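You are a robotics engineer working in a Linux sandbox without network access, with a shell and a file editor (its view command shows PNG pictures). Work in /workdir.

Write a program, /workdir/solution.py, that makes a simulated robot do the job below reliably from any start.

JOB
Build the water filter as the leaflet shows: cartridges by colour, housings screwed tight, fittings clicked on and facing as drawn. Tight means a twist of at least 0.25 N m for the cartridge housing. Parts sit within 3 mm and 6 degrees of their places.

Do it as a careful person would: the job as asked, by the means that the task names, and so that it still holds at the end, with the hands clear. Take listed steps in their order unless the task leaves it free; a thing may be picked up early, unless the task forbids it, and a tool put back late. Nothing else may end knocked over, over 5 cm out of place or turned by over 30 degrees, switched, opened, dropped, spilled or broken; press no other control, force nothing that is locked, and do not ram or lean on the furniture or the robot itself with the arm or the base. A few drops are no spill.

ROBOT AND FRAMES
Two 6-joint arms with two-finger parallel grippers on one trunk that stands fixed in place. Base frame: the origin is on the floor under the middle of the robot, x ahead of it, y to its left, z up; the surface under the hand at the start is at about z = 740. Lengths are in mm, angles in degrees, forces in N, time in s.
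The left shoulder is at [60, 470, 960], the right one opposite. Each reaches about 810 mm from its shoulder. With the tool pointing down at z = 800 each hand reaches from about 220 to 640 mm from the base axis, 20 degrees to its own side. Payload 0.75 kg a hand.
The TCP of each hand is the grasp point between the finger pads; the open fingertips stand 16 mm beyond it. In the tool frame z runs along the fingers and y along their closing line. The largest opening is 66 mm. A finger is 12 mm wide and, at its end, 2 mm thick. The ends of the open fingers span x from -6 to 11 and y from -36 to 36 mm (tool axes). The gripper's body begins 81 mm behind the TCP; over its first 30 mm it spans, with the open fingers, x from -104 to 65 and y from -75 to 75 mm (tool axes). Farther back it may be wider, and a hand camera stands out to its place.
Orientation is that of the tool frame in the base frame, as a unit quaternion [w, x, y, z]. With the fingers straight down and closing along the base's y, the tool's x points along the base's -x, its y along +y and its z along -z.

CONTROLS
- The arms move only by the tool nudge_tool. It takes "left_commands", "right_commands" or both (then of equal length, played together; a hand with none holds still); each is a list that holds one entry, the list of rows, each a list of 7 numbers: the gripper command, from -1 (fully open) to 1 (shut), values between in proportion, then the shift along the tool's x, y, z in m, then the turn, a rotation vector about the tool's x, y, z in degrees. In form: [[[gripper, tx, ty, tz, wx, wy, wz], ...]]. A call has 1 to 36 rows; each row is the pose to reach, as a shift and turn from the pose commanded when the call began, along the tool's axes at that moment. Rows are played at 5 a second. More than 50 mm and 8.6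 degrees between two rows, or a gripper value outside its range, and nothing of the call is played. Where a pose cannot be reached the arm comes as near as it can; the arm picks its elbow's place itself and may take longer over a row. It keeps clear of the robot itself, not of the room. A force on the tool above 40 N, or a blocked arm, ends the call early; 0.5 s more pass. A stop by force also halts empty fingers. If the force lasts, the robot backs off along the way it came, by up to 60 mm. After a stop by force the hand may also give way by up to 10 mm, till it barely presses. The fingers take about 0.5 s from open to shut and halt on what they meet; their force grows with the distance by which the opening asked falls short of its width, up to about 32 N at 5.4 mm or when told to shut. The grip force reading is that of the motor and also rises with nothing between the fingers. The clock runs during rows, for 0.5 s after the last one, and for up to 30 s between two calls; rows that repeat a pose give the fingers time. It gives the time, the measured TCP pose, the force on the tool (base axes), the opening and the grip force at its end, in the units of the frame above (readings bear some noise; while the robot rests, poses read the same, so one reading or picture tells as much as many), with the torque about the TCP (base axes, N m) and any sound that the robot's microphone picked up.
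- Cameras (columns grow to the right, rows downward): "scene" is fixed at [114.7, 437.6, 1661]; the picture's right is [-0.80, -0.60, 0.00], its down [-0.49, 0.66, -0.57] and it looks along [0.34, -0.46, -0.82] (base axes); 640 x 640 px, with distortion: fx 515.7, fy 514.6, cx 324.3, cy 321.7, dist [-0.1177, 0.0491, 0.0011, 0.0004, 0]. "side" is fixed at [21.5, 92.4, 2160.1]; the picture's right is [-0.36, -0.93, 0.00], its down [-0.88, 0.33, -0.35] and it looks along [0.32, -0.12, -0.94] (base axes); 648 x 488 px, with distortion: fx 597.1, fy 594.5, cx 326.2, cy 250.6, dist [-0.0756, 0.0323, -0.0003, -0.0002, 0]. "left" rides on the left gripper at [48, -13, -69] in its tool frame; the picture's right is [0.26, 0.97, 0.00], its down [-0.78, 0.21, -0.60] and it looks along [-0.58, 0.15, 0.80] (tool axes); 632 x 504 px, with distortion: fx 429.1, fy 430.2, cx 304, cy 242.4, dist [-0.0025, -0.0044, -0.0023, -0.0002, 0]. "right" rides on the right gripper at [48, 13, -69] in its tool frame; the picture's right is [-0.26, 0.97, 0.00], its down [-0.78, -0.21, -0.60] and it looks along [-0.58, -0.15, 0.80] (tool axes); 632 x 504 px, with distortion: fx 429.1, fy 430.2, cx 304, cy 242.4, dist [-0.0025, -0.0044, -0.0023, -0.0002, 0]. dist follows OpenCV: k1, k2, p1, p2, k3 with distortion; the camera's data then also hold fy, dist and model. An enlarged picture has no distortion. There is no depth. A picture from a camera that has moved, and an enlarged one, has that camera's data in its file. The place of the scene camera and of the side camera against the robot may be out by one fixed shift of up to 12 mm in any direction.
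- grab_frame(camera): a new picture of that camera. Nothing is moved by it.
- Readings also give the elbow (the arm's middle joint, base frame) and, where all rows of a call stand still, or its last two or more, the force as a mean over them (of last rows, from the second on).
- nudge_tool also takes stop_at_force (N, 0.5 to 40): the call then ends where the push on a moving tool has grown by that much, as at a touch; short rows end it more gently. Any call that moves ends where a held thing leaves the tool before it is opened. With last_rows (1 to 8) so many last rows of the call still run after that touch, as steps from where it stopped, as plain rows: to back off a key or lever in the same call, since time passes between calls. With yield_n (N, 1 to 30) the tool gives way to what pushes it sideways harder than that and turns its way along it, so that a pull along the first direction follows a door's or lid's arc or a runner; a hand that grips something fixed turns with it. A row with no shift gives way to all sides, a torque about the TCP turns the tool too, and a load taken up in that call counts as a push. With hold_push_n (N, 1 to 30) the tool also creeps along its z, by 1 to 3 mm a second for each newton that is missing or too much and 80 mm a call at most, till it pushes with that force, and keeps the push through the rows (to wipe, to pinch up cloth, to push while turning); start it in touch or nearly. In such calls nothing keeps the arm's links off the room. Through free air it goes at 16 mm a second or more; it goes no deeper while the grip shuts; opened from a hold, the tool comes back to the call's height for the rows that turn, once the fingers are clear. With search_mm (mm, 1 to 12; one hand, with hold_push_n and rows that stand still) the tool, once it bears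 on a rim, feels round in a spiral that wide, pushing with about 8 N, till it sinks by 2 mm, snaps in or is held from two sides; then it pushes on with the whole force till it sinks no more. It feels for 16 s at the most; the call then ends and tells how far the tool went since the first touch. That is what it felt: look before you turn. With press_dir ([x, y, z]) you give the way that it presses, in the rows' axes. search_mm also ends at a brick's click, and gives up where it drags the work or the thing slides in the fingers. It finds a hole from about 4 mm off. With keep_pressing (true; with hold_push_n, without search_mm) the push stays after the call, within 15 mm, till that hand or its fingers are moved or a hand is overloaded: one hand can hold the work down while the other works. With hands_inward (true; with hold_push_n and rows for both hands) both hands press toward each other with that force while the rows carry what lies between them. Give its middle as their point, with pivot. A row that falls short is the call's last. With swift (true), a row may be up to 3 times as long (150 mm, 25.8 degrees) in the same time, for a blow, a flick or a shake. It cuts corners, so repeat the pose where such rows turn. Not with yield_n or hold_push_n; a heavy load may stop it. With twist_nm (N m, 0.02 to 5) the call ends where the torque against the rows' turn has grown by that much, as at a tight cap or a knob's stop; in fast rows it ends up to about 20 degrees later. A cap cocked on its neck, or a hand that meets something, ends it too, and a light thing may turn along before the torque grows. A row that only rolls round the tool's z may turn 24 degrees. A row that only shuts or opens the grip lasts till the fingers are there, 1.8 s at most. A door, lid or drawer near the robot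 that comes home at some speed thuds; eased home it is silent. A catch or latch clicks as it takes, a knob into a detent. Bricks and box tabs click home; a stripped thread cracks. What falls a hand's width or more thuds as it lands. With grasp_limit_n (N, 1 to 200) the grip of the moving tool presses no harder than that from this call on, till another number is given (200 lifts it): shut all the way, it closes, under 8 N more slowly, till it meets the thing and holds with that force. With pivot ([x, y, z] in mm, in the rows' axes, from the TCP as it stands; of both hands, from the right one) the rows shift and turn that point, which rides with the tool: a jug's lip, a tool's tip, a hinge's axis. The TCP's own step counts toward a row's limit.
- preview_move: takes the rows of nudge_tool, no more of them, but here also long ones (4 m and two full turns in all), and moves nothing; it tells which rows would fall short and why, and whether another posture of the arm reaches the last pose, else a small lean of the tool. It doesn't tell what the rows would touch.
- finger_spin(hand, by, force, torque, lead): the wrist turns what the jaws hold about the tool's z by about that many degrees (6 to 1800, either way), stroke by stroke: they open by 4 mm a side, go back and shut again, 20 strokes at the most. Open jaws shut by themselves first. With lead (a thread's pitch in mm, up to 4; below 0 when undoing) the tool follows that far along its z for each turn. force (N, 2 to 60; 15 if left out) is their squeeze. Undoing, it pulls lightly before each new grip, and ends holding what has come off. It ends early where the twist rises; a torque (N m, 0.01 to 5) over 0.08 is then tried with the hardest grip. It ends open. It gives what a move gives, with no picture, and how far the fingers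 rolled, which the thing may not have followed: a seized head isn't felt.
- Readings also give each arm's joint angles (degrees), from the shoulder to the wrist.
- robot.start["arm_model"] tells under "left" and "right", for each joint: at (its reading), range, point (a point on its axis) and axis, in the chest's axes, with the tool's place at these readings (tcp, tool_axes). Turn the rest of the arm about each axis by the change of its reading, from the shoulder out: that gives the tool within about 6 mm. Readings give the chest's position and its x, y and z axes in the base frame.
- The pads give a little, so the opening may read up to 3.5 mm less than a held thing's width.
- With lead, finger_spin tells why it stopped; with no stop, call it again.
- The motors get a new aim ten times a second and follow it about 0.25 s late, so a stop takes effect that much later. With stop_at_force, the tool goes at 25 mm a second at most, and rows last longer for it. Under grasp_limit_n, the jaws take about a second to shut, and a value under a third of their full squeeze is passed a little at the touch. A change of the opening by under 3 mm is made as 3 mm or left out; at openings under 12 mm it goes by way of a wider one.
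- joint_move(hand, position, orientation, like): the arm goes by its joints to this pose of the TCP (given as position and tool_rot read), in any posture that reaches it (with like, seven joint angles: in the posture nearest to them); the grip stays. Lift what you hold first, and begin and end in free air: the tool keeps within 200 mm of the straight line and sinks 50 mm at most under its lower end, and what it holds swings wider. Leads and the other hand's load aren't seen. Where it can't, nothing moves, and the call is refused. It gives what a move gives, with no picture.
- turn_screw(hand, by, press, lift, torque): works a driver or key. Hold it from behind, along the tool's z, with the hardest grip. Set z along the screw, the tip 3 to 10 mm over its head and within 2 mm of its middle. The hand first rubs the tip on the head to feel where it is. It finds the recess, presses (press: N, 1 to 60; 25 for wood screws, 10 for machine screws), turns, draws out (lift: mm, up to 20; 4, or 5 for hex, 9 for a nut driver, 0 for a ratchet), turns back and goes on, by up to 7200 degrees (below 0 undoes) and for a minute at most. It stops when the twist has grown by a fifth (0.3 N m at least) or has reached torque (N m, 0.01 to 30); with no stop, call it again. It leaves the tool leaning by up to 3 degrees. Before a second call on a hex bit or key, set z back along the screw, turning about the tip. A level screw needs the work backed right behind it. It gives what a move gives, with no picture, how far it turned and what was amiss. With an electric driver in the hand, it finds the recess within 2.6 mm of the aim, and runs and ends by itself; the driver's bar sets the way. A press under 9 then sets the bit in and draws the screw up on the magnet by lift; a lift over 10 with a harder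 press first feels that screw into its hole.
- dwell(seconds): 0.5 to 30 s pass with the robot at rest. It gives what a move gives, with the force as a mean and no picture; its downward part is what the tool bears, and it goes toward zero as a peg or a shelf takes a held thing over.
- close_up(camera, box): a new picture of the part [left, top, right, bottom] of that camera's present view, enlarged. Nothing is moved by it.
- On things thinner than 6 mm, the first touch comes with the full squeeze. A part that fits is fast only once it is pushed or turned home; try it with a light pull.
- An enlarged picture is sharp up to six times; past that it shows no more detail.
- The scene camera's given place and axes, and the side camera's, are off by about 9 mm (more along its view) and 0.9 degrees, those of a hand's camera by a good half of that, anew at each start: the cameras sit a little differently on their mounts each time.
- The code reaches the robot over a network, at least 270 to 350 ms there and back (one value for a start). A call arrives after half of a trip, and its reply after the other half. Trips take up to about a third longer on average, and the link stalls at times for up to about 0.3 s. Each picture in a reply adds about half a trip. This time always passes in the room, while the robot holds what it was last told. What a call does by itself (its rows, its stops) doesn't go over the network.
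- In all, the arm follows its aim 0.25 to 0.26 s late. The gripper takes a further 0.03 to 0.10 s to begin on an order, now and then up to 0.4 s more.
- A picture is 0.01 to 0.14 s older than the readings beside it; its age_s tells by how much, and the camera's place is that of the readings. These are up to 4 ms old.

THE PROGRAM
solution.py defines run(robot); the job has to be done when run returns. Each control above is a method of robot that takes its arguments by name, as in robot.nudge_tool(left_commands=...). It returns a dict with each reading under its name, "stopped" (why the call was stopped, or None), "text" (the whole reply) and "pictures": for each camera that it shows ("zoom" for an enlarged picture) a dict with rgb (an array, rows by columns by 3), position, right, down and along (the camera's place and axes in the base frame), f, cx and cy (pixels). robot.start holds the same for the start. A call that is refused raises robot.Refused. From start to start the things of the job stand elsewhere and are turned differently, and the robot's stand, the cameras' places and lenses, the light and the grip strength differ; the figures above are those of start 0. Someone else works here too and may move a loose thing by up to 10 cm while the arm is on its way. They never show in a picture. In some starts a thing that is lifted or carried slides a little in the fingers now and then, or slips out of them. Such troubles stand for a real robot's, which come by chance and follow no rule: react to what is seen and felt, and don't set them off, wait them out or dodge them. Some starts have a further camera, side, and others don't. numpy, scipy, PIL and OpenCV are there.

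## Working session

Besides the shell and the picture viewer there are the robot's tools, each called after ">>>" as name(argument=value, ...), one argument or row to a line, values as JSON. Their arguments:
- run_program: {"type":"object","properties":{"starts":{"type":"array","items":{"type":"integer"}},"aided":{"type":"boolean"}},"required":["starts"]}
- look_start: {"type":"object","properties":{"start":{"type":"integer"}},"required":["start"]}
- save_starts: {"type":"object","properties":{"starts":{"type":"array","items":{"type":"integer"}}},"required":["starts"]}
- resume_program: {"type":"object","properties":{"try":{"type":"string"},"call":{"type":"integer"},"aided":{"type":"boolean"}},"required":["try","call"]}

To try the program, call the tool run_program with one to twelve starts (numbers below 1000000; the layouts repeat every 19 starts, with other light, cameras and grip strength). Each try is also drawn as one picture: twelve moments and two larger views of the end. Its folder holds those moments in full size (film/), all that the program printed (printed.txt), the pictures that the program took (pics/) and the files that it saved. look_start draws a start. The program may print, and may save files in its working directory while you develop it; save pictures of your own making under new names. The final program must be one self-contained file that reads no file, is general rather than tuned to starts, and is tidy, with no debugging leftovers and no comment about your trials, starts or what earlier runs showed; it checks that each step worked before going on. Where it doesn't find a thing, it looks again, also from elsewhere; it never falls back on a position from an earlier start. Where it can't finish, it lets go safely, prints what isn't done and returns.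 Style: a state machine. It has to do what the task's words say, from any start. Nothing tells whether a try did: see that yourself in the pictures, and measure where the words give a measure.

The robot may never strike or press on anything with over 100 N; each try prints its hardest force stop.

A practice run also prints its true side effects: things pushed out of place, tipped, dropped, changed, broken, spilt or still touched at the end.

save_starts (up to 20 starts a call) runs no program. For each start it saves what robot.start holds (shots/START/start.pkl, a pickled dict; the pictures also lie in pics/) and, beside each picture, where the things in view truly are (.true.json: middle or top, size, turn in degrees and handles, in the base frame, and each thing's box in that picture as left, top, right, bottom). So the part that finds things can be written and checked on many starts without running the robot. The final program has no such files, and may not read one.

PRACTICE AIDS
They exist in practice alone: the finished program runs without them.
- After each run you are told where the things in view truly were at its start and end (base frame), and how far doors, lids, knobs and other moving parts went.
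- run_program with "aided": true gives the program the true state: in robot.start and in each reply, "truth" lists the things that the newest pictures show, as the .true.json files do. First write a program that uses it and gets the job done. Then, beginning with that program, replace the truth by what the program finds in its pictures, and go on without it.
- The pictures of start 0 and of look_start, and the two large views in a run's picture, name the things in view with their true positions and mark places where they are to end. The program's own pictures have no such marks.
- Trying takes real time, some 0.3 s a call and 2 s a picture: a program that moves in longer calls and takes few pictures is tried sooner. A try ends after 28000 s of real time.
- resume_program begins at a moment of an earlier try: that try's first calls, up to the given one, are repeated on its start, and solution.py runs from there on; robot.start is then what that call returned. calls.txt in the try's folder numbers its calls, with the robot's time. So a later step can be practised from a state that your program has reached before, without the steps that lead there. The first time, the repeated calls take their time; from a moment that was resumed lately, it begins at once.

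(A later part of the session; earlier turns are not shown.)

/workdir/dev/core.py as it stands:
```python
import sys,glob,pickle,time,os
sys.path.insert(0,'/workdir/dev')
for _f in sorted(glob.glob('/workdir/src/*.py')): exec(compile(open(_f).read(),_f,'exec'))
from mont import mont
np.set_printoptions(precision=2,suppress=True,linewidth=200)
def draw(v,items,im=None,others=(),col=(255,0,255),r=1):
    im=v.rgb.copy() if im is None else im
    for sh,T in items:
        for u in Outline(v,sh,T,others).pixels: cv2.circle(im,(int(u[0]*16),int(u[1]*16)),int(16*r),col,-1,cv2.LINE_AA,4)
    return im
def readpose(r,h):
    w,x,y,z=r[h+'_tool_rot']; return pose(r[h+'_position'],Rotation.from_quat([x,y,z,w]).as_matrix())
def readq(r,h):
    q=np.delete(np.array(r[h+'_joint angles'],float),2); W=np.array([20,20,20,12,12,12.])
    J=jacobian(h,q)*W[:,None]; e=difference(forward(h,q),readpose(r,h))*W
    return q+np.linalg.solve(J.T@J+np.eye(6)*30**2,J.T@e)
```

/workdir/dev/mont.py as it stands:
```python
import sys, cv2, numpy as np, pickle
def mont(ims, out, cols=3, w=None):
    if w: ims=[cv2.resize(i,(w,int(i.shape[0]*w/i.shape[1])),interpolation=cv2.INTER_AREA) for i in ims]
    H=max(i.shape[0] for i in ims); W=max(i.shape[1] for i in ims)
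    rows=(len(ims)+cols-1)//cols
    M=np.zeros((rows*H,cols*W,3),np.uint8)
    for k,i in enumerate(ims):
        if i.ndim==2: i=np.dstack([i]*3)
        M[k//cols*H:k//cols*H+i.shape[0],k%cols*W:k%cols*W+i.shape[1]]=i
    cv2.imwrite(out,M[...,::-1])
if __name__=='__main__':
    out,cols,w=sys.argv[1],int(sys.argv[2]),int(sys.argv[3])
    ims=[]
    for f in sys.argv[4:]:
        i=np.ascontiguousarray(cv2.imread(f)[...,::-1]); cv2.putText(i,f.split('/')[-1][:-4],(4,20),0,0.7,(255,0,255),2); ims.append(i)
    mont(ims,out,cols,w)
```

```bash
cd /workdir && cat dev/h.py dev/ev.sh dev/lg.sh dev/lk.py dev/p1.py; cat dev/cfg.json
```

```text
# ---- dev harness
import pickle, os, time, json, sys, traceback
np.set_printoptions(precision=1,suppress=True,linewidth=220,legacy='1.25')
CFG=json.load(open('/workdir/dev/cfg.json')); CFG.update(CFG.get(os.getcwd().split('start')[-1],{}))
LOGF=open('log.txt','a'); DEV={'n':0,'t':0,'p':0,'last':None}
def log(*a): print(f"{DEV['n']:4d} {DEV['t']:5.0f}",*a,file=LOGF,flush=True)
def overlay(v,items,name,others=()):
    im=v.rgb.copy()
    for (sh,T),col in zip(items,((255,0,255),(0,255,255),(255,255,0))):
        for u in Outline(v,sh,T,others).pixels: cv2.circle(im,(int(u[0]*16),int(u[1]*16)),14,col,-1,cv2.LINE_AA,4)
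    cv2.imwrite(f"p{DEV['n']:04d}{name}.jpg",im[...,::-1],[cv2.IMWRITE_JPEG_QUALITY,88])
class Counted:
    def __init__(s,robot): s.r=robot; s.start=robot.start; s.Refused=robot.Refused
    def __getattr__(s,k):
        def f(**a):
            r=getattr(s.r,k)(**a); DEV['n']+=1; DEV['t']=r.get('time',DEV['t'])
            if 'truth' in r and r['truth']: DEV['truth']=r['truth']
            if 'left_position' in r:
                DEV['last']=r
                extra=[l[:200] for l in r['text'].split('\n') if (not l.startswith(('left','right','time','chest','truth','stop')) or 'reach' in l) and l.strip()]
                if k=='nudge_tool' and (extra or r['stopped']): log('   !!',r['stopped'] or '',*extra)
            return r
        return f
def snapshot(job):
    w=job.worker; W=job.world
    return dict(n=DEV['n'],t=DEV['t'],arms=[{k:v for k,v in a.__dict__.items() if k!='rig'} for a in w.arms],arm=w.arms.index(w.arm),
        scene=[dict(rgb=v.rgb[:16,:16],f=v.focal[0],fy=v.focal[1],cx=v.middle[0],cy=v.middle[1],dist=v.lens,position=v.eye,right=v.pose[:3,0],down=v.pose[:3,1],along=v.pose[:3,2],size=v.size,known=w.scene_known) for v in [w.rig.scene]][0],
        things=[(t.pose,t.travel,(t.seat.kind,t.seat.local,t.seat.thing is t) if t.seat else None) for t in W.things],inland=W.inland,base0=DEV.get('base0'),kinds=[s.kind for s in job.seats],last=getattr(job,'last_place',None))
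def restore(robot,d):
    job=Job.__new__(Job); w=Worker.__new__(Worker); rig=Rig.__new__(Rig); rig.robot=robot; rig.clicked=False; rig.scene=View(d['scene']); rig.scene.size=d['scene']['size']; rig.arms={}
    for a in d['arms']:
        arm=rig.arms[a['hand']]=Arm.__new__(Arm); arm.__dict__=dict({'doubt':3.0},**a,rig=rig)
    R=Rig; globals()['Rig']=lambda robot: rig
    job.__init__(robot); globals()['Rig']=R
    job.worker.scene_known=d['scene']['known']; job.worker.arm=job.worker.arms[d['arm']]; W=job.world; W.inland=d['inland']; DEV.update(n=d['n'],t=d['t'],base0=d['base0']); job.last_place=d['last']
    job.seats=leaflet(d['base0'])
    for t,(P,tr,k) in zip(W.things,d['things']):
        t.pose,t.travel=P,tr
        if k is not None: t.seat=min((s for s in job.seats if s.kind==k[0]),key=lambda s:norm(s.local[:3,3]-k[1][:3,3])); t.seat.thing=t if len(k)<3 or k[2] else None
    return job
def patch(cls,name):
    def deco(f):
        old=getattr(cls,name)
        def new(self,*a,**k): return f(old,self,*a,**k)
        new.__name__=name; setattr(cls,name,new)
    return deco
_best=best; _fit=fit_pose; _judge=judge; LAST={}
def fit_pose(*a,**k):
    f=_fit(*a,**k); LAST.setdefault('fits',[]).append(f); return f
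def judge(*a,**k):
    f=_judge(*a,**k); LAST.setdefault('judged',[]).append(f); return f
def top(key):
    fs=LAST.pop(key,[]); return (_best(fs),len(fs)) if fs else (Fit(np.eye(4)),0)
FR=[]; LOOKS=[]
@patch(Arm,'send')
def _(old,s,aims,**o):
    a0,q0=s.aim.copy(),s.q.copy(); ok=False
    try: old(s,aims,**o); ok=True
    finally: FR.append((s.hand,DEV['n'],DEV['t'],a0,np.array(aims),q0,s.q.copy(),ok,s.force,s.torque))
@patch(Arm,'look')
def _(old,s,*a):
    LAST.clear(); LAST['view']=v=old(s,*a); w=DEV.get('worker')
    if w and w.world.surveyed: LOOKS.append(dict(n=DEV['n'],hand=s.hand,pose=v.pose,tool=s.tool,width=s.width,jpg=cv2.imencode('.jpg',v.rgb[...,::-1],[cv2.IMWRITE_JPEG_QUALITY,97])[1],focal=v.focal,middle=v.middle,lens=v.lens,things=[(t.kind,t.pose) for t in w.world.things],load=(w.load.kind,w.load_pose) if w.load else None))
    return v
@patch(Rig,'overlook')
def _(old,r,*a):
    LAST.clear(); LAST['view']=v=old(r,*a); w=DEV.get('worker'); s=w.arm
    LOOKS.append(dict(n=DEV['n'],far=True,hand=s.hand,pose=v.pose,tool=s.tool,width=s.width,jpg=cv2.imencode('.jpg',v.rgb[...,::-1],[cv2.IMWRITE_JPEG_QUALITY,97])[1],focal=v.focal,middle=v.middle,lens=v.lens,things=[(t.kind,t.pose) for t in w.world.things],load=(w.load.kind,w.load_pose) if w.load else None))
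    return v
_cs=calibrate_scene
def calibrate_scene(rig,base,oth):
    T=rig.scene.pose; ok=_cs(rig,base,oth); f=LAST['fits'][-1]; log(f'scene {ok} q{f.quality:.2f} s{f.seen:.2f}',difference(T,rig.scene.pose)); overlay(LAST['view'],[(SHAPES['base'],f.pose)],'scene'); return ok
@patch(Worker,'observe')
def _(old,s,thing,T):
    try: return old(s,thing,T)
    finally:
        f,n=top('judged'); log(f'  observe {thing.kind} q{f.quality:.2f} s{f.seen:.2f} n{n}',difference(T,f.pose,thing.shape.centre)); overlay(LAST['view'],[(thing.shape,f.pose)],'obs_'+thing.kind)
@patch(Worker,'regard_load')
def _(old,s,view):
    P=s.load_pose; LAST.pop('fits',0)
    try: return old(s,view)
    finally:
        q=LAST['fits'][0].quality; f,n=top('fits'); log(f'  load {s.load.kind} q{q:.2f}'+(f'/{f.quality:.2f}' if n>1 else ''),f's{f.seen:.2f}',difference(P,s.load_pose),'w',s.arm.width); overlay(view,[(s.load.shape,s.load_pose)],'look_'+s.load.kind)
@patch(Worker,'regard_host')
def _(old,s,view,host):
    P=host.pose; LAST.pop('fits',0)
    try: return old(s,view,host)
    finally:
        f,n=top('fits'); log(f'  host {host.kind} q{f.quality:.2f} s{f.seen:.2f} n{n}',difference(P,f.pose))
        if s.load: overlay(view,[(s.load.shape,s.load_pose),(host.shape,f.pose)],'look_'+s.load.kind,s.world.others(host)+[(s.load.shape,s.load_pose)])
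@patch(Worker,'line_up')
def _(old,s,host,local):
    T=old(s,host,local); log('  rel',difference(T,s.load_pose)); return T
@patch(Worker,'bring')
def _(old,s,T,shift,*a):
    n=DEV['n']; old(s,T,shift,*a); log('  bring',shift,'miss',difference(shifted(T,shift),s.load_pose),'n',DEV['n']-n)
@patch(Worker,'lower')
def _(old,s,T,h,force=0.0):
    try: old(s,T,h,force)
    finally: log(f'  lower {h:.1f} F{force}',difference(T,s.load_pose),'F',s.arm.force,'w',s.arm.width)
@patch(Arm,'jaws')
def _(old,s,w,*a,**k):
    T=s.tool; old(s,w,*a,**k); log(f'  jaws {w} -> {s.width}',difference(T,s.tool,TIP)[:3])
@patch(Worker,'push_home')
def _(old,s,T,F):
    r=old(s,T,F)
    if CFG.get('probe'):
        a=s.arm; a.relax(); H=a.tool; c=s.load_pose[:3,3]
        for d in (8,-8,0):
            a.glide(moved(H,np.r_[0,0,0,0,0,d],c),free=False); log('   twist',d,difference(H,a.tool)[3:],a.torque*100); s.regard_load(a.look())
        a.glide(H,push=Z*5); log('   pull',difference(H,a.tool)[:3],a.force); a.glide(H,free=False)
    return r
@patch(Worker,'turn')
def _(old,s,tools,pace,tw):
    n=len(tw); r=old(s,tools,pace,tw); log('  turn',r,(np.array(tw[n:])*100).round().astype(int),'F',s.arm.force,'lean',angle(tools[0,:3,2],-Z).round(),tools[0,:3,3],s.arm.tool[:3,3]-tools[0,:3,3]); return r
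@patch(Arm,'seek')
def _(old,s):
    T=s.tool; old(s); log('  SEEK',difference(T,s.tool)[:3])
@patch(Worker,'poise_seal')
def _(old,s,local):
    n=DEV['n']; old(s,local); log('  poised',difference(s.world.base.pose@local,s.load_pose),DEV['n']-n,s.arm.force)
@patch(Worker,'inspect')
def _(old,s,views,thing,T,rel):
    f,ok=old(s,views,thing,T,rel); log(f'  check {thing.kind} {ok} q{f.quality:.2f} s{f.seen:.2f}',difference(T,f.pose)); overlay(views[-1],[(thing.shape,f.pose)],'chk_'+thing.kind,s.world.others(thing)); return f,ok
@patch(World,'locate_base')
def _(old,s,views):
    T=s.base.pose; LAST.pop('judged',0); old(s,views); f,n=top('judged'); log(f'  locate q{f.quality:.2f} s{f.seen:.2f}',difference(T,f.pose),'moved' if s.base.pose is not T else '')
@patch(Job,'pick')
def _(old,s):
    t=s.transfer; log(f"TRANSFER {s.thing.kind} {t.arm.hand} from",s.thing.centre.round(),f'tilt {angle(s.thing.pose[:3,2],Z):.0f} lean {angle((t.source@t.hold)[:3,2],-Z):.0f} w {t.width} ->','SEAT' if t.places is s.goal else 'STAND' if t.places.host else 'table',t.poses[0,:3,3].round(),f'tilt {angle(t.poses[0,:3,2],Z):.0f} lean {angle((t.poses[0]@t.hold)[:3,2],-Z):.0f} cost {t.cost:.1f}')
    return old(s)
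def pack(v): return dict(pose=v.pose,screens=[(round(v.arm.width),v.screens[0][1])],hand=v.arm.hand,q=v.q,jpg=cv2.imencode('.jpg',v.rgb[...,::-1],[cv2.IMWRITE_JPEG_QUALITY,97])[1],focal=v.focal,middle=v.middle,lens=v.lens)
@patch(World,'find')
def _(old,s,views,*a):
    pickle.dump(dict(views=[pack(v) for v in views],things=[(t.kind,t.pose) for t in s.things],inland=s.inland,args=a),open(f"find{DEV['n']:04d}.pkl",'wb'))
    miss=[t for t in s.things if t.pose is None]; old(s,views,*a)
    if len(miss)<10: log('  find',[(t.kind,None if t.pose is None else t.centre.round().tolist()) for t in miss])
@patch(Job,'survey')
def _(old,s):
    r=old(s); DEV['base0']=s.world.base.pose
    log('found',[(t.kind,None if t.pose is None else t.centre.round().tolist()) for t in s.world.things]); [log(a.hand,a.errors) for a in s.worker.arms]; return r
def run(robot):
    robot=Counted(robot); log(os.getcwd())
    if CFG.get('resume'):
        job=restore(robot,pickle.load(open(CFG['resume'],'rb'))); job.survey=job.choose
    else: job=Job(robot)
    DEV['worker']=job.worker
    for name in [n for n in 'survey search choose pick carry set_down mount tighten check recover finish press release locate'.split() if hasattr(job,n)]:
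        def wrapped(f=getattr(job,name),name=name):
            if name=='choose':
                if CFG.get('kinds'): job.seats=[s for s in job.seats if s.kind in CFG['kinds'] or s.thing]
                pickle.dump(snapshot(job),open(f"c{DEV['n']:04d}.pkl",'wb'))
                if sum(bool(s.thing) for s in job.seats)>=CFG.get('seats',99) or DEV.get('mis',0)>=CFG.get('mishaps',99): return None
            t0=time.process_time()
            if name=='tighten': log('TIGHTEN')
            if name in ('search','recover','press'): log(name.upper())
            try: return f()
            except Mishap as m: log('MISHAP',name,m); DEV['mis']=DEV.get('mis',0)+1; raise
            finally:
                if time.process_time()-t0>5: log('  cpu',name,round(time.process_time()-t0))
        setattr(job,name,wrapped)
    if CFG.get('resume'): job.survey=job.choose
    try: job.run()
    except Exception: log(traceback.format_exc()); print(traceback.format_exc()[-300:])
    pickle.dump(FR,open('fr.pkl','wb')); pickle.dump(LOOKS,open('looks.pkl','wb'))
    log('END seated',sum(bool(s.thing) for s in job.seats),'mishaps',DEV.get('mis',0)); print('seated',sum(bool(s.thing) for s in job.seats),'of',len(job.seats),'calls',DEV['n'])
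#!/bin/bash
# ev.sh RUN FROM TO : events, with the last 'lower' of each run of them
/workdir/dev/lg.sh $1 ${2:-0} ${3:-99999} "cpu\|jaws\|bring\|rel \|found\|^[0-9]* left\|^[0-9]* right\|workdir${4:+\\|$4}" | awk '/lower/{last=$0; next} {if(last){print last; last=""}; print}' | cut -c1-150
#!/bin/bash
# lg.sh RUN FROM TO [grep -v pattern]
awk -v a=$2 -v b=$3 '$1>=a && $1<=b' /workdir/runs/$1*/log.txt | sed 's/  */ /g;s/\[ /[/g;s/ \]/]/g;s/-0\. /0 /g;s/-0\.\]/0]/g' | grep -v "${4:-cpu}" | cut -d' ' -f2,4- | cut -c1-210
from core import *
def looks(run):
    out={}
    for L in pickle.load(open(glob.glob(f'/workdir/runs/{run}*/looks.pkl')[0],'rb')):
        T=L['pose']; v=View(dict(rgb=cv2.imdecode(L['jpg'],1)[...,::-1],f=L['focal'][0],fy=L['focal'][1],cx=L['middle'][0],cy=L['middle'][1],dist=L['lens'],position=T[:3,3],right=T[:3,0],down=T[:3,1],along=T[:3,2]))
        v.screens=[(hand_shape(L['hand'],round(L['width'])) if L.get('far') else fingers_shape(round(L['width'])),L['tool'])]; v.L=L; out[L['n']]=v
    return out
def ckpt(run,n):
    d=pickle.load(open(glob.glob(f'/workdir/runs/{run}*/c{n:04d}.pkl')[0],'rb')); arms={}
    for a in d['arms']:
        arm=arms[a['hand']]=Arm.__new__(Arm); arm.__dict__=dict(a)
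    W=World(); W.inland=d['inland']; seats=leaflet(d['base0'])
    for t,(P,tr,k) in zip(W.things,d['things']):
        t.pose,t.travel=P,tr
        if k is not None: t.seat=min((s for s in seats if s.kind==k[0]),key=lambda s:norm(s.local[:3,3]-k[1][:3,3])); t.seat.thing=t
    return arms,W,seats
def touching(run,c,n):
    arms,W,_=ckpt(run,c)
    for h,k,t,a0,aims,q0,q,ok,F,M in pickle.load(open(glob.glob(f'/workdir/runs/{run}*/fr.pkl')[0],'rb')):
        if k==n:
            T=arms[h].tool_at(q); P=np.vstack([s.surface(4.) for s in hand_shape(h,60).solids]); Q=apply(T,P); print('tcp',T[:3,3],'z',T[:3,2],'x',T[:3,0])
            print('table',(Q[:,2].min()-TABLE).round(1),P[Q[:,2].argmin()])
            for th in W.known():
                d=th.shape.distance(apply(inverse(th.pose),Q))
                if d.min()<25: print(th.kind,d.min().round(1),'tool pt',P[d.argmin()].round(),'world',Q[d.argmin()].round())
            return T,W
def finds(run,n=None):
    f=sorted(glob.glob(f'/workdir/runs/{run}*/find*.pkl'))[0] if n is None else glob.glob(f'/workdir/runs/{run}*/find{n:04d}.pkl')[0]
    d=pickle.load(open(f,'rb')); views=[]
    for L in d['views']:
        T=L['pose']; v=View(dict(rgb=cv2.imdecode(L['jpg'],1)[...,::-1],f=L['focal'][0],fy=L['focal'][1],cx=L['middle'][0],cy=L['middle'][1],dist=L['lens'],position=T[:3,3],right=T[:3,0],down=T[:3,1],along=T[:3,2]))
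        v.screens=[(fingers_shape(w),P) for w,P in L['screens']]; views.append(v)
    W=World(); W.inland=d['inland']
    for t,(k,P) in zip(W.things,d['things']): t.pose=P
    return views,W,d['args']
def unpack(L):
    T=L['pose']; v=View(dict(rgb=cv2.imdecode(L['jpg'],1)[...,::-1],f=L['focal'][0],fy=L['focal'][1],cx=L['middle'][0],cy=L['middle'][1],dist=L['lens'],position=T[:3,3],right=T[:3,0],down=T[:3,1],along=T[:3,2]))
    v.screens=[(fingers_shape(w),P) for w,P in L['screens']]; return v

def run(robot):
    robot=Counted(robot)
    job=restore(robot,pickle.load(open('/workdir/runs/038_start37/c0215.pkl','rb'))); w=job.worker; W=job.world; DEV['worker']=w
    L,R=w.arms
    for a in w.arms: a.read(robot.start)
    R.aim=[f for f in pickle.load(open('/workdir/runs/038_start37/fr.pkl','rb')) if f[1]<=236][-1][4][-1]; R.grip=-1; R.doubt=5
    st=W.of('stand')[0].pose; W.of('faucet')[0].pose=shifted(st,Z*11)@pose(R=about(2,175-heading(st[:3,0]))); c=st[:3,3]+Z*70; out=[]
    R.jaws(66)
    q=viewpoints(R,c,[300,360],[45,60,72]); t=R.tool_at(q); cam=R.camera_at(q)
    ok=(t[:,2,3]>TABLE+130)&(abs(t[:,2,1])<.5)&(t[:,1,3]>-640)&(t[:,0,3]>150)&(t[:,0,3]<620)&(q[:,4]>15)&(abs(q[:,3])<120)&(q[:,2]<140)
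    ok&=Terrain(W).gap(apply(t,R.shape.cloud[::5]),3).min(1)>25
    q,cam=q[ok],cam[ok]; d=unit(cam[:,:3,3]-c); ch=[d[:,2].argmin()]
    for _ in range(9): ch.append(np.min([norm(d-d[k]) for k in ch],0).__sub__(0.5*d[:,2]).argmax())
    ch=sorted(set(ch),key=lambda k:heading(-d[k]))
    for k in ch:
        w.travel(q[k]); v=R.look(c,80); out.append(pack(v))
    w.use(L)
    q=viewpoints(L,c,[400,470,540],[60,70]); t=L.tool_at(q); ok=(t[:,2,3]>TABLE+170)&(abs(t[:,2,1])<.4)&(t[:,2,0]>0); q=q[ok]; t=t[ok]
    for i in (t[:,0,3].argmin(),t[:,0,3].argmax()):
        w.travel(q[i]); out.append(pack(L.look(c,80)))
    pickle.dump(out,open('out.pkl','wb'))
{"mishaps":3,"kinds":["collar","cap","faucet"]}
```

```bash
cd /workdir && cat src/h_world.py src/i_planner.py
```

```text
# ---------------------------------------------------------------- what is where

KIT = ["base", "leaflet", "rack", "seal", "housing", "plug", "cap", "gauge", "strainer", "resin", "carbon",
       "sediment", "elbow", "faucet", "stand", "collar"]
FIXTURES = {"base", "leaflet", "rack", "stand"}
FLOORS = {"seal": (0, 24), "faucet": (0, 7)}
STANDING = np.array([0.01, 0.01, 2, 8, 8, 0.01])
LYING = np.array([0.01, 0.01, 0.1, 0.03, 0.03, 0.01])


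def judge(views, kind, T, others, reach=0.0, turns=(0,)):
    """Fits a resting thing in the views that show it best; its quality is the mean of their own fits."""
    shape = SHAPES[kind]
    stiffness = STANDING if abs(T[2, 2]) > 0.99 and kind != "faucet" else LYING
    centre = apply(T, shape.centre)
    views = [view for view in views if view.inside(view.pixels(centre), -shape.size * view.scale(centre) / 2)]
    outlines = [Outline(view, shape, T, others) for view in views]
    worth = [len(o) ** 2 / o.whole * np.sqrt(o.view.scale(centre)) for o in outlines]
    views = [views[i] for i in np.argsort(worth)[::-1][:4] if worth[i] > 0.3 * max(worth)]
    if views and reach:
        T = search(views, shape, T, reach, turns, others, 1)[0][1]
    fit = fit_pose(views, shape, T, stiffness, others, reach=6, rounds=5)
    if fit.quality > 0.15:
        fit = fit_pose(views, shape, fit.pose, stiffness, others, anchor=T, rounds=4)
        fits = [fit_pose([view], shape, fit.pose, np.full(6, 0.3), others, reach=3, rounds=3) for view in views]
        fit.seen = sum(own.seen for own in fits)
        fit.quality = sum(own.quality * own.seen for own in fits) / (fit.seen + 0.1)
    return fit


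def rocked(views, kind, fit, others):
    """A poor fit of a lying thing tried again with the thing tipped a little: it may rest on something."""
    if fit.pose[2, 2] > 0.9 or not 0.35 < fit.quality < 0.75:
        return fit
    shape = SHAPES[kind]
    tipped = [moved(fit.pose, np.r_[0, 0, 0, axis * 9], apply(fit.pose, shape.centre)) for axis in round_z(*range(0, 360, 60))]
    other = best(judge(views, kind, shifted(T, Z * (TABLE - apply(T, shape.cloud)[:, 2].min())), others, 5) for T in tipped)
    return other if other.quality > fit.quality + 0.03 else fit


class Thing:
    """A thing of the kit; it has no pose while it is lost or held, and a seat once it is mounted."""

    def __init__(self, kind):
        self.kind, self.shape = kind, SHAPES[kind]
        self.pose = self.seat = None
        self.travel = 0.0

    @property
    def centre(self):
        return apply(self.pose, self.shape.centre)


class World:
    """The things on the table, as far as they are known."""

    def __init__(self):
        self.things = [Thing(kind) for kind in KIT for _ in range(COUNTS.get(kind, 1))]
        self.base = self.things[0]
        self.inland = None

    @property
    def surveyed(self):
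        return self.inland is not None

    def of(self, kind):
        return [thing for thing in self.things if thing.kind == kind]

    def known(self, *but):
        return [thing for thing in self.things if thing.pose is not None and thing not in but]

    def loose(self, *but):
        return [thing for thing in self.known(*but) if not thing.seat and thing.kind not in FIXTURES]

    def missing(self):
        return {thing for thing in self.things if thing.pose is None}

    def others(self, *but):
        return [(thing.shape, thing.pose) for thing in self.known(*but)]

    def move_base(self, T):
        self.base.pose = levelled(T, TABLE)
        for thing in self.known():
            if thing.seat:
                thing.pose = thing.seat.pose(self.base.pose)

    def overlaps(self, shape, T):
        points = apply(T, shape.marks[::3, :3])
        return any((other.distance(apply(inverse(P), points)) < -1).mean() > 0.12 for other, P in self.others()
                   if norm(apply(P, other.centre) - apply(T, shape.centre)) < other.size + shape.size)

    def covers(self, thing):
        """The loose things that lie on a thing."""
        points = apply(thing.pose, thing.shape.cloud)
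        return [other for other in self.loose(thing) if other.centre[2] > thing.centre[2] - 6
                and other.shape.hides(apply(inverse(other.pose), points),
                                      apply(inverse(other.pose), thing.centre + Z * 1e5), 0).any()]

    def locate_base(self, views):
        """Follows the base if it has been pushed."""
        fit = judge(views, "base", self.base.pose, self.others(self.base), 12, range(-4, 5, 2))
        if fit.seen > 0.3:
            base = fit.pose if fit.quality > 0.5 else spot_base(views)
            if base is not None and norm(difference(self.base.pose, base) * [1, 1, 0, 0, 0, 3]) > 1.5:
                self.move_base(base)

    def review(self, views):
        """Brings the loose things up to date; one that is not in its place is lost."""
        for thing in self.loose():
            fit = judge(views, thing.kind, thing.pose, self.others(thing))
            if fit.seen > 0.7:
                thing.pose = fit.pose if fit.quality > 0.45 else None

    def find(self, views, anywhere=False, least=0.48):
        """Looks over the table for things that have no pose; with anywhere, also on the base and the rack."""
        overhead = Overhead(views)
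        if not self.surveyed:
            self.inland = overhead.table(self.base.pose[:3, 3])
        explained = set(self.of("rack") + self.of("faucet") + [self.base] * anywhere)
        for kind in KIT:
            wanted = [thing for thing in self.of(kind) if thing.pose is None]
            if wanted:
                for thing in set(self.known()) - explained:
                    overhead.explain(thing.shape, thing.pose)
                    explained.add(thing)
                for fit in self.sightings(overhead, kind, len(wanted), anywhere):
                    if wanted and fit.quality > least and not self.overlaps(SHAPES[kind], fit.pose):
                        thing = wanted.pop()
                        thing.pose = rocked(views, kind, fit, self.others()).pose
                        if kind == "faucet" and thing.pose[2, 2] > 0.9:
                            thing.travel = STAND_PIN

    def sightings(self, overhead, kind, count, anywhere):
        """Fits of a kind of thing at its likeliest places, best first."""
        free = PLACES[..., 0] > self.base.pose[0, 3] + 100 if kind == "leaflet" else self.inland > 20
        floors = [(TABLE + height, free) for height in FLOORS.get(kind, (0,))]
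        for host, height in ((self.base, DECK), (self.of("rack")[0], 16)):
            if anywhere and kind not in FIXTURES and host.pose is not None:
                level = np.dstack([PLACES, np.full(free.shape, TABLE + 8)])
                floors.append((TABLE + height, host.shape.distance(apply(inverse(host.pose), level)) < 0))
        rests = [1, 2] if kind == "faucet" else range(len(RESTS[kind]))
        reach, turns, more = (18, range(-15, 16, 5), 9) if kind == "faucet" else (0, (), 5)
        guesses = [guess for rest in rests for floor, where in floors
                   for guess in overhead.candidates(kind, rest, more + count, where, floor)]
        guesses = [(score, T) for score, T in guesses if score > 0.15 and not self.overlaps(SHAPES[kind], T)]
        guesses.sort(key=lambda guess: -guess[0])
        stand = self.of("stand")[0].pose
        if kind == "faucet" and stand is not None:
            guesses[1:1] = [(0.5, stand @ ON_STAND @ pose(R=about(2, turn)) @ LEANING) for turn in range(0, 360, 20)]
        fits = [(score, judge(overhead.views, kind, T, self.others(), reach, turns))
                for score, T in guesses[:5 * more] if score > 0.4 * guesses[0][0]]
        fits.sort(key=lambda pair: -pair[1].quality - 0.3 * pair[0] - 0.08 * (pair[1].pose[2, 2] > 0.99))
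        return [fit for _, fit in fits]


class Terrain:
    """Height maps of the things and the robot's deck, widened by four margins; beside the table may be walls."""

    def __init__(self, world, *but, more=()):
        height = np.full(np.multiply(PLACES.shape[:2], 2), 0 if world.surveyed else 130, np.float32)
        for shape, T in [*world.others(*but), *more]:
            points = apply(T, shape.cloud)
            rows, columns = cells(np.array([points.min(0) - 2, points.max(0) + 4]), 2)
            patch = height[slice(*rows), slice(*columns)]
            if patch.size:
                places = (np.moveaxis(np.indices(patch.shape), 0, -1) + [rows[0], columns[0]]) * CELL / 2 + CORNER
                places = np.c_[places.reshape(-1, 2), np.full(patch.size, TABLE)]
                into = inverse(T)
                top = shape.crossing(apply(into, places), apply(into, places.mean(0) + Z * 1e5), 0) * 1e5
                np.maximum(patch, top.reshape(patch.shape), out=patch, casting="unsafe")
        along = world.inland[60:120].any(0) if world.surveyed else abs(PLACES[0, :, 1]) < 640
        beside = cv2.dilate(np.uint8(along)[None], np.ones((1, 19)))[0] == 0
        height[np.repeat(PLACES[:, 0, 0] < 188, 2)] = 110
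        height[:, np.repeat(beside, 2)] = 900
        self.maps = TABLE + np.array([cv2.dilate(height, cv2.getStructuringElement(cv2.MORPH_ELLIPSE, (size, size)))
                                      for size in (3, 5, 11, 21)])
        self.room = cv2.distanceTransform(np.uint8(height == 0), cv2.DIST_L2, 5) * CELL / 2

    def gap(self, points, margin):
        """How far points are above the map of a margin."""
        return points[..., 2] - self.maps[(margin, *cells(points, 2))]


# ---------------------------------------------------------------- planning

BACK = 45.0
BULGES = np.array([[-104, 0, -120], [68, 0, -85], [0, 76, -85], [0, -76, -85]])


# Where a thing may be gripped: point, closing lines, width, depth on the pads, cost.
SITES = {
    **{name: [((0, 0, 73), [Y], 36, 6, 0), ((0, 0, 46), [Y], 36, 6, 0.6)] for name in STATIONS},
    "housing": [((0, 0, 100), [Y], 55, 6, 0), ((0, 0, 58), [Y], 50.5, 6, 0.3), ((0, 0, 58), [Y], 50.5, 12, 0.9),
                ((0, 0, 8), [Y], 55.4, 8, 0.7)],
    "seal": [((0, 24.8, 2.3), [Y], 6, 10.5, 0), ((0, 24.8, 2.3), [Y], 6, 13.5, 1.5)],
    "plug": [((0, 0, 15.5), [Y], 22.8, 12.5, 0), ((0, 0, 17), [Y], 22.8, 13, 0.5)],
    "strainer": [((0, 0, 18), [Y], 19.6, 12.5, 0), ((0, 0, 19.5), [Y], 19.6, 13, 0.5)],
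    "cap": [((0, 0, 14), [Y], 29, 9, 0)],
    "collar": [((0, 0, 5.5), [Y], 35.6, 12.5, 0), ((0, 0, 7), [Y], 35.6, 13, 0.5)],
    "gauge": [((0, 0, 45), [X], 42, 10.5, 0), ((0, 0, 47), [Y], 16.2, 8, 0), ((0, 0, 10), round_z(), 26, 10, 0.6),
              ((0, 0, 45), round_y(-50, -35, -18, 18, 35, 50), 42, 11.5, 0.5)],
    "elbow": [((0, 0, 29), round_z(60, 75, 90, 105, 120), 31, 8, 0), ((-8, 0, 33.8), [X], 47.3, 12.5, 0.8),
              ((0, 0, 13), round_z(), 31, 10, 0.4), ((0, 0, 22), [Z], 44, 10, 0.8)],
    "faucet": [((0, 0, 52), round_z(), 10.8, 11.5, 0.1), ((0, 0, 80), round_z(), 10.8, 12, 0.2),
               ((0, 0, 17), round_z(), 32, 9, 0), ((33, 0, 124.8), [Z], 10.8, 12.5, 2.5)],
}
STOPOVER_RESTS = {"housing": [0, 1], "gauge": [0, 1], "elbow": [0, 1, 2], "faucet": [1, 2], "strainer": [0, 1],
                  **{name: [0, 1] for name in STATIONS}}


@lru_cache(None)
def hand_cloud(hand, opening):
    """Points on a hand, and for each the margin that it has to keep."""
    solids = hand_shape(hand, opening).solids
    points = np.vstack([solid.surface(7.0 if index < 2 else 18.0) for index, solid in enumerate(solids)])
    points = points[(points[:, 2] > -25) | (np.arange(len(points)) % 3 == 0) | (points[:, 2] < -74)]
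    points = np.random.default_rng(0).permutation(points).astype(np.float32)
    return points, (points[:, 2] < -25).astype(int)


@lru_cache(None)
def grasps(kind):
    """Tool poses in the frame of a thing that the open hand can enter, with width, opening and cost."""
    found = []
    for point, lines, width, depth, cost in SITES[kind]:
        opening = min(round(width) + (8 if kind == "seal" else 12), OPEN)
        points = hand_shape("left", opening).cloud
        points = np.vstack([points[points[:, 2] > -130] - Z * back for back in (0, 12, 25)])
        shut = fingers_shape(round(width) + 4).cloud
        for line, slant, flip in product(lines, range(-180, 180, 5 if kind in ROUND else 10), (0, 180)):
            R = align(Y, line) @ about(1, 180 + slant) @ about(2, flip)
            T = pose(point - R @ [TIP[0], 0, depth], R)
            if SHAPES[kind].distance(apply(T, shut)).min() > 0.5 and SHAPES[kind].distance(apply(T, points)).min() > 2.5:
                found.append((T, width, opening, cost))
    return tuple(map(np.array, zip(*found)))


def clearance_cost(hand, tools, opening, terrain):
    """The cost of the hand's nearness to things at these poses; infinite where it would touch."""
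    points, margins = hand_cloud(hand, opening)
    cost = np.zeros(len(tools))
    for part in (slice(0, 40), slice(40, None)):
        for index in np.array_split(np.flatnonzero(cost < np.inf), len(tools) // 2000 + 1):
            at = apply(tools[index].astype(np.float32), points[part])
            for wider, (least, price) in enumerate((((-2.6, 3), np.inf), ((0.5, 7), 1.2), ((1.5, 14), 0.4))):
                near = (terrain.gap(at, margins[part] + wider) < np.take(least, margins[part])).any(1)
                cost[index[near]] = np.maximum(cost[index[near]], price)
                index, at = index[~near], at[~near]
    return cost


def forearm_gap(hand, q, terrain):
    """How far the forearm stays above the things."""
    _, elbow, wrist, _ = chain(hand, q)
    return terrain.gap(np.linspace(wrist, elbow, 10)[1:7], 3).min(0) - 40


def posture_cost(arm, tools):
    """The cost of the arm's posture at these poses; infinite where it has none."""
    q = arm.joints(tools)
    lean = angle(tools[..., :3, 2], -Z)
    gaze = angle(tools[..., :3, :3] @ arm.mount[:3, 2], -Z)
    cost = ((lean / 50) ** 2 + (np.maximum(gaze - 60, 0) / 35) ** 2 + (tools[..., 2, 1] / 0.45) ** 2
            + (np.maximum(62 - q[..., 2], 0) / 20) ** 2
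            + (np.maximum(28 - q[..., 4], 0) / 12) ** 2 + (np.maximum(12 - joint_margin(q), 0) / 8) ** 2)
    cramped = norm(apply(tools, BULGES) - SHOULDER[arm.hand]).min(-1) < 115
    return np.where((joint_margin(q) > 1.5) & (lean < 95) & ~cramped, cost, np.inf)


def tool_cost(arm, tools, opening, lift, terrain):
    """The cost of working at these poses, coming along the tool and leaving upward or the other way round."""
    cost = posture_cost(arm, tools)
    index = np.flatnonzero(cost < np.inf)
    behind = tools[index] @ pose(-Z * BACK)
    reached = np.minimum(joint_margin(arm.joints(behind)), joint_margin(arm.joints(shifted(tools[index], Z * lift))))
    cost[index[(reached < 0.5) | (forearm_gap(arm.hand, arm.joints(tools[index]), terrain) < 0)]] = np.inf
    for back in (0, BACK):
        index = np.flatnonzero(cost < np.inf)
        cost[index] += clearance_cost(arm.hand, tools[index] @ pose(-Z * back), opening, terrain)
    return cost


class Places:
    """Places for a thing, each with the poses that are as good as one another there."""

    def __init__(self, poses, travel=0.0, host=None, cost=0.0):
        self.poses, self.travel, self.host, self.cost = np.array(poses), travel, host, cost

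    def costs(self, arm, holds, openings, terrain):
        """The cost of each place, pose and hold."""
        cost = np.full((*self.poses.shape[:2], len(holds)), np.inf)
        tilts = (self.poses[0, :, None] @ holds)[..., 2, :3]
        level = ((abs(tilts[..., 1]) < 0.66) & (tilts[..., 2] < 0.1)).any(0)
        for opening in set(openings[level]):
            index = np.flatnonzero(level & (openings == opening))
            tools = self.poses[:, :, None] @ holds[index]
            cost[..., index] = tool_cost(arm, tools.reshape(-1, 4, 4), opening, self.travel + 25,
                                         terrain).reshape(tools.shape[:3])
        return cost


def equivalents(kind, T, step=10):
    """The poses that look like T: a round thing may be turned about its axis."""
    if kind not in ROUND:
        return T[None]
    if abs(T[2, 2]) > 0.9:
        return T @ pose(R=about(2, np.arange(0, 360, step)))
    across = unit(np.cross(Z, T[:3, 2]))
    return pose(T[:3, 3], np.c_[np.cross(across, T[:3, 2]), across, T[:3, 2]] @ about(2, np.arange(-40, 41, 10)))


def stopovers(world, thing, terrain, away_from=None):
    """Places on the table, or on the stand, where a thing can wait."""
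    kind, turns = thing.kind, pose(R=about(2, np.arange(0, 360, 30)))
    room = np.minimum(terrain.room[::2, ::2], world.inland - 25)
    room[(PLACES[..., 0] < 280) | (np.min([norm(PLACES - at[:2]) for at in SHOULDER.values()], 0) > 620)] = 0
    if away_from is not None:
        room[norm(PLACES - away_from[:2]) < 190] = 0
    spots = []
    while room.max() > 25 and len(spots) < 70:
        spots.append(PLACES[np.unravel_index(room.argmax(), room.shape)])
        room[norm(PLACES - spots[-1]) < 35 + 0.1 * abs(spots[-1][1])] = 0
    spots = pose(np.c_[np.reshape(spots, (-1, 2)), np.full(len(spots), TABLE)])
    found = []
    for index in STOPOVER_RESTS.get(kind, [0]):
        poses = shifted(spots[:, None] @ turns @ RESTS[kind][index], Z * 3 * (kind == "seal"))
        points = apply(poses, thing.shape.cloud[::3])
        free = (terrain.room[cells(points, 2)] > 12).all(-1) & (world.inland[cells(points)] > 30).all(-1)
        if kind in ROUND and index == 0:
            poses = [equivalents(kind, T, 20) for T in poses[free.all(1), 0]]
        else:
            poses = poses[free][:, None]
        if len(poses):
            found.append(Places(poses, cost=0.5 * (index > 0)))
    stand = world.of("stand")[0]
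    if kind == "faucet" and stand.pose is not None:
        found.append(Places((levelled(stand.pose, TABLE) @ ON_STAND @ turns)[:, None], STAND_PIN, stand, 1.5))
    return found


class Transfer:
    """One move of a thing: the arm, the hold, the pose it is taken at, and where it goes."""

    def __init__(self, arm, hold, width, opening, source, places, poses, cost):
        self.arm, self.hold, self.width, self.opening = arm, hold, width, opening
        self.source, self.places, self.poses, self.cost = source, places, poses, cost


def refuge(arm, world, thing, hold, width, opening):
    """The transfer that puts a held thing down where that is easiest, or None."""
    terrain, options = Terrain(world), []
    for places in stopovers(world, thing, terrain):
        for rise in (0, 8):
            cost = Places(shifted(places.poses, Z * rise), places.travel).costs(arm, hold[None], np.array([opening]), terrain)
            cost = cost.min((1, 2)) + places.cost + rise
            options.append((cost.min(), places, shifted(places.poses[cost.argmin()], Z * rise)))
    cost, places, poses = min(options, key=lambda option: option[0], default=(np.inf, None, None))
    return Transfer(arm, hold, width, opening, None, places, poses, cost) if cost < np.inf else None


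def pick_cost(arms, thing, terrain):
    """The cost of taking a thing with each of its equivalent poses, each arm and each hold."""
    holds, _, openings, _ = grasps(thing.kind)
    source = Places([equivalents(thing.kind, thing.pose)], thing.travel)
    return np.stack([source.costs(arm, holds, openings, terrain)[0] for arm in arms], 1)


def plan(arms, world, thing, goal, terrain, ahead=None, away_from=None):
    """The first transfer of the cheapest chain that brings a thing to the goal, or None. Given the
    terrain that lies ahead, the thing is only brought to where it can wait for that time."""
    holds, widths, openings, own = grasps(thing.kind)

    def step(places):
        costs = [places.costs(arm, holds, openings, ahead or terrain).min(1) for arm in arms]
        return np.stack(costs, 1) + places.cost + own

    first = pick_cost(arms, thing, terrain)
    if first.min() == np.inf:
        return None
    stops, onward = [goal], step(goal)
    if ahead or (first.min(0) + onward).min() > 4.5:
        stops += stopovers(world, thing, ahead or terrain, away_from)
        steps = np.concatenate([onward, *map(step, stops[1:])])
        rest = np.r_[0, np.full(len(steps) - 1, np.inf)]
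        for _ in range(3):
            rest = np.minimum(rest, 3 + (steps + (steps + rest[:, None, None]).min(0)).min((1, 2)))
        rest[0] = np.inf if ahead else 0
        onward = steps + rest[:, None, None]
    total = first.min(0) + onward
    if total.min() == np.inf:
        return None
    place, hand, hold = np.unravel_index(total.argmin(), total.shape)
    places, poses = [(places, poses) for places in stops for poses in places.poses][place]
    source = equivalents(thing.kind, thing.pose)[first[:, hand, hold].argmin()]
    return Transfer(arms[hand], holds[hold], widths[hold], openings[hold], source, places, poses, total.min())
```

```bash
cd /workdir && grep -n "TRANSFER\|MISHAP" runs/041_start34/log.txt | cut -c1-170; grep -n "TRANSFER\|MISHAP" runs/041_start37/log.txt | cut -c1-170
```

```text
7:  72   202 TRANSFER collar right from [ 318. -356.  745.] tilt 0 lean 0 w 35.6 -> SEAT [ 586. -310.  770.] tilt 0 lean 0 cost 0.4
29:  98   250 TRANSFER collar right from [ 687. -252.  744.] tilt 0 lean 30 w 35.6 -> SEAT [ 526. -308.  770.] tilt 0 lean 30 cost 1.8
52: 121   291 TRANSFER faucet right from [ 338. -359.  752.] tilt 96 lean 36 w 10.8 -> STAND [ 505. -480.  750.] tilt 0 lean 60 cost 8.6
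82: 152   356 TRANSFER faucet right from [ 492. -451.  815.] tilt 5 lean 5 w 10.8 -> SEAT [ 586. -310.  779.] tilt 0 lean 0 cost 0.1
116: 184   426 MISHAP mount the faucet does not click
123: 191   442 MISHAP set_down the faucet is not seen in the fingers
206: 266   559 MISHAP set_down the faucet does not go on
222: 282   587 MISHAP set_down the hand is held up
254: 312   647 MISHAP set_down the faucet is not where it was
7:  72   209 TRANSFER collar right from [ 427. -227.  745.] tilt 0 lean 0 w 35.6 -> SEAT [ 525. -138.  770.] tilt 0 lean 0 cost 0.2
30:  98   257 TRANSFER faucet right from [ 413. -445.  753.] tilt 88 lean 39 w 10.8 -> STAND [ 426. -346.  750.] tilt 0 lean 50 cost 8.7
105: 170   379 MISHAP set_down the faucet does not go on
112: 180   399 TRANSFER collar right from [ 357. -446.  745.] tilt 0 lean 0 w 35.6 -> SEAT [ 465. -145.  770.] tilt 0 lean 0 cost 0.0
134: 207   448 TRANSFER cap right from [625. -18. 753.] tilt 0 lean 45 w 29 -> table [ 340. -152.  740.] tilt 0 lean 45 cost 9.6
144: 224   484 TRANSFER faucet right from [ 479. -529.  751.] tilt 99 lean 40 w 10.8 -> STAND [ 426. -346.  750.] tilt 0 lean 60 cost 9.0
173: 254   556 TRANSFER faucet right from [ 403. -363.  817.] tilt 2 lean 10 w 10.8 -> SEAT [ 525. -138.  779.] tilt 0 lean 10 cost 0.4
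252: 342   715 MISHAP mount the faucet does not go on
280: 367   763 TRANSFER faucet right from [ 441. -368.  816.] tilt 0 lean 10 w 10.8 -> SEAT [ 525. -138.  779.] tilt 0 lean 10 cost 0.4
307: 403   829 TRANSFER cap right from [ 341. -150.  752.] tilt 0 lean 15 w 29 -> SEAT [ 465. -145.  779.] tilt 0 lean 15 cost 0.2
```

```bash
cd /workdir && dev/lg.sh 041_start34 121 195; ls runs/041_start34/*.jpg | sed 's/.*\///' | tr '\n' ' '
```

```text
121 host base q0.98 s0.15 n1 [0.3 0.3 -0.1 0.1 0. 0.]
121 check collar True q0.94 s0.76 [-0.3 -0.1 0.2 0.1 0.2 0.]
121 TRANSFER faucet right from [338. -359. 752.] tilt 96 lean 36 w 10.8 -> STAND [505. -480. 750.] tilt 0 lean 60 cost 8.6
122 jaws 23 -> 22.9 [-1.5 -0.7 0.8]
124 observe faucet q0.65 s0.47 n11 [-0.7 -1.6 -2.1 -7.9 -3.4 0.8]
127 jaws 0 -> 9.9 [0.6 0.2 -0.2]
129 load faucet q0.56/0.71 s0.48 [0. 1.5 -2.4 0.2 1.2 0.6] w 9.9
132 load faucet q0.44/0.66 s0.71 [-2.7 0.9 -2. 4.3 -2.4 -3.9] w 9.9
132 host stand q0.72 s0.32 n1 [1. 1.3 -0.9 0.1 0. 0.]
132 rel [-3. 2.1 38.1 4.2 -2.7 -3.6]
134 bring [0. 0. 20.3] miss [-0.4 -0.5 0.8 -0.1 0. 0.1] n 2
135 load faucet q0.66/0.72 s0.68 [0.2 0 -0.2 -0.1 0.1 0] w 9.9
135 host stand q0.70 s0.32 n1 [1. 1.2 -0.9 0.1 0. 0.]
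135 rel [-0.2 -0.5 20.8 -0.2 0.1 0.1]
136 bring [0. 0. 17.8] miss [-0.2 0.3 0.6 0. 0.1 -0.2] n 1
137 lower 12.9 F0.0 [1.2 0.2 16.3 0.3 -0.2 -0.2] F [-5.9 1.6 6.8] w 9.9
139 load faucet q0.68/0.68 s0.66 [-0.3 0.1 -0.1 -0.1 0. 0.1] w 9.9
139 host stand q0.70 s0.32 n1 [1. 1.2 -0.9 0.1 0. 0.]
139 rel [-0.4 -0.4 19.3 0 -0.1 0.]
139 bring [0. 0. 17.8] miss [-0.4 -0.4 1.5 0 -0.1 0.] n 0
140 lower 13.8 F0.0 [1. 0.3 16.2 0.1 -0.3 -0.1] F [-6.1 1.9 4.5] w 9.9
141 lower 8.3 F0.0 [3.9 0.8 15.7 0.6 -1.1 -0.1] F [-5.5 2.6 10.6] w 9.9
143 load faucet q0.61/0.70 s0.63 [0. -0.1 -0.1 0. 0.4 -0.5] w 9.9
143 host stand q0.69 s0.32 n1 [1.1 1.3 -1. 0.1 0. 0.]
143 rel [-0.6 0.3 20.6 0.3 0.4 -0.6]
144 bring [0. 0. 17.8] miss [-0.5 0.3 1.5 -0.1 0.1 0.2] n 1
145 lower 13.8 F0.0 [0.7 -1.2 15.4 0 -0.1 -0.1] F [-4.2 0.9 2.9] w 9.9
146 lower 8.3 F0.0 [0.8 -0.1 10.2 -0.1 -0.3 0.2] F [-4. 0.8 2.4] w 9.9
147 lower 2.8 F0.0 [0.8 -0.3 4.2 0 -0.3 0.1] F [-3.6 0.7 3.7] w 9.9
148 lower -2.0 F0.0 [1.9 0. 1.8 0.2 -0.6 0.] F [-7. 1. 7.3] w 9.9
150 jaws 23 -> 22.9 [0.2 0. 0.1]
152 observe faucet q0.68 s0.49 n5 [11.2 2.8 -0.2 0.6 -1.9 -21.9]
152 TRANSFER faucet right from [492. -451. 815.] tilt 5 lean 5 w 10.8 -> SEAT [586. -310. 779.] tilt 0 lean 0 cost 0.1
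153 jaws 23 -> 22.9 [-0.6 0.3 -0.1]
156 observe faucet q0.63 s0.86 n5 [-1.8 2. -0.8 -3. 0.2 2.1]
159 jaws 0 -> 9.9 [-0.2 -0.5 -0.8]
162 load faucet q0.51/0.69 s0.57 [0.5 4.6 1.9 3.2 -0.5 -2.4] w 9.9
165 load faucet q0.50/0.79 s0.53 [4. 9.9 1.4 10.9 -4.3 1.] w 9.9
165 host base q0.82 s0.29 n1 [0.5 0.6 0.3 0.2 -0.1 -0.1]
165 rel [3.4 9.1 40.8 10.8 -4.2 1.1]
167 bring [0. 0. 20.8] miss [-0.6 0 -0.8 -0.1 0.4 0.2] n 2
168 load faucet q0.76 s0.49 [0.3 -0.5 0.5 -0.1 0.1 0.] w 9.9
168 host base q0.86 s0.32 n1 [0.5 0.6 0.3 0.2 -0.1 -0.1]
168 rel [-0.3 -0.5 20.6 -0.3 0.5 0.2]
169 bring [0. 0. 18.3] miss [1.1 -0.8 1. 0 0.1 -0.1] n 1
170 lower 13.8 F0.0 [2.2 0.3 19.3 0.1 -0.6 0.1] F [13.2 3.9 1.2] w 9.9
172 load faucet q0.75 s0.48 [0 -0.1 0 0 0. 0.] w 9.9
172 host base q0.86 s0.33 n1 [0.5 0.6 0.3 0.2 -0.1 -0.1]
172 rel [1.4 -0.1 22. -0.1 -0.3 0]
173 bring [0. 0. 18.3] miss [0.5 0.9 1.8 0.2 -0.1 0.] n 1
174 lower 14.6 F0.0 [0.9 1. 18.5 0.1 -0.4 0.1] F [9.1 2.7 14.] w 9.9
176 load faucet q0.77 s0.48 [-0.3 0 0. 0. 0.3 0.] w 9.9
176 host base q0.85 s0.33 n1 [0.5 0.7 0.4 0.2 -0.1 -0.1]
176 rel [-1. 0.1 18.9 0 0.4 0.1]
176 bring [0. 0. 18.3] miss [-1. 0.1 0.6 0 0.4 0.1] n 0
177 lower 13.4 F0.0 [0 -0.2 18.5 0.2 -0.1 0.3] F [5.7 4. 16.6] w 9.9
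178 !! stopped in row 6 (right hand): it sank and bears again, or is held from two sides; the commanded pose is now the measured one the right tool went since the first touch: [0.1, -3.5, -15.5]
178 SEEK [0.2 -3.6 -15.3]
179 lower -2.0 F0.0 [0.3 -3.8 2.9 -0.2 -0.1 0.] F [-17.3 -6.4 8.8] w 9.9
180 load faucet q0.63/0.81 s0.38 [-0.1 -2.4 -4.9 1.9 -0.9 0.] w 9.9
180 host base q0.84 s0.36 n1 [0.6 0.8 0.5 0.2 -0.1 -0.1]
180 rel [0.2 -6.3 -2. 1.7 -1. 0.]
181 lower -3.0 F12 [-0.9 -1.7 -2.8 -0.2 -0.1 0.] F [-14.7 -4.8 16.8] w 9.9
182 lower -3.0 F17 [-1.2 -1.5 -5.9 -0.2 0.1 0.1] F [-11.4 -4.8 17.8] w 9.9
183 lower -3.0 F22 [-1.4 -1.5 -11.4 -0.3 0.3 0.1] F [-9.2 -3.7 18.6] w 9.9
184 lower -3.0 F27 [-2.3 -1.1 -11.6 -0.2 0.5 0.2] F [-9. -3.9 6.2] w 9.9
184 MISHAP mount the faucet does not click
184 RECOVER
188 load faucet q0.28/0.44 s0.64 [15.8 8.2 4.7 6.9 -12.9 -0.1] w 9.9
188 host stand q0.75 s0.35 n1 [2.4 1.3 -1.1 0.1 0. 0.]
188 rel [13.7 6.5 44.5 6.8 -13.2 0.2]
190 bring [0. 0. 20.3] miss [1.4 0.3 1.2 0.3 -0.3 0.1] n 2
191 load faucet q0.35/0.47 s0.35 [0. 0. 0. 0. 0. 0.] w 9.9
191 MISHAP set_down the faucet is not seen in the fingers
191 RECOVER
195 load faucet q0.37/0.54 s0.57 [-4.1 -4.4 4.9 -0.9 0. -0.3] w 9.9
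195 host stand q0.76 s0.35 n1 [2.4 1.3 -1.1 0.1 0. 0.]
195 rel [-6.2 -5.5 45.3 -1. -0.1 -0.1]
p0072scene.jpg p0076obs_collar.jpg p0081look_collar.jpg p0083look_collar.jpg p0085look_collar.jpg p0098chk_collar.jpg p0101obs_collar.jpg p0106look_collar.jpg p0108look_collar.jpg p0110look_collar.jpg p0121chk_collar.jpg p0124obs_faucet.jpg p0129look_faucet.jpg p0132look_faucet.jpg p0135look_faucet.jpg p0139look_faucet.jpg p0143look_faucet.jpg p0152obs_faucet.jpg p0156obs_faucet.jpg p0162look_faucet.jpg p0165look_faucet.jpg p0168look_faucet.jpg p0172look_faucet.jpg p0176look_faucet.jpg p0180look_faucet.jpg p0188look_faucet.jpg p0191look_faucet.jpg p0195look_faucet.jpg p0198look_faucet.jpg p0205look_faucet.jpg p0211look_faucet.jpg p0217look_faucet.jpg p0224look_faucet.jpg p0230look_faucet.jpg p0236look_faucet.jpg p0243look_faucet.jpg p0250look_faucet.jpg p0259look_faucet.jpg p0266look_faucet.jpg p0270look_faucet.jpg p0272look_faucet.jpg p0278look_faucet.jpg p0286look_faucet.jpg p0290look_faucet.jpg p0295look_faucet.jpg p0301look_faucet.jpg p0312obs_faucet.jpg 
```

```bash
cd /workdir && R=runs/041_start34; python3 dev/mont.py v/m.png 3 520 $R/p0156obs_faucet.jpg $R/p0162look_faucet.jpg $R/p0165look_faucet.jpg $R/p0176look_faucet.jpg $R/p0180look_faucet.jpg $R/p0188look_faucet.jpg
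```

```text
(no output)
```

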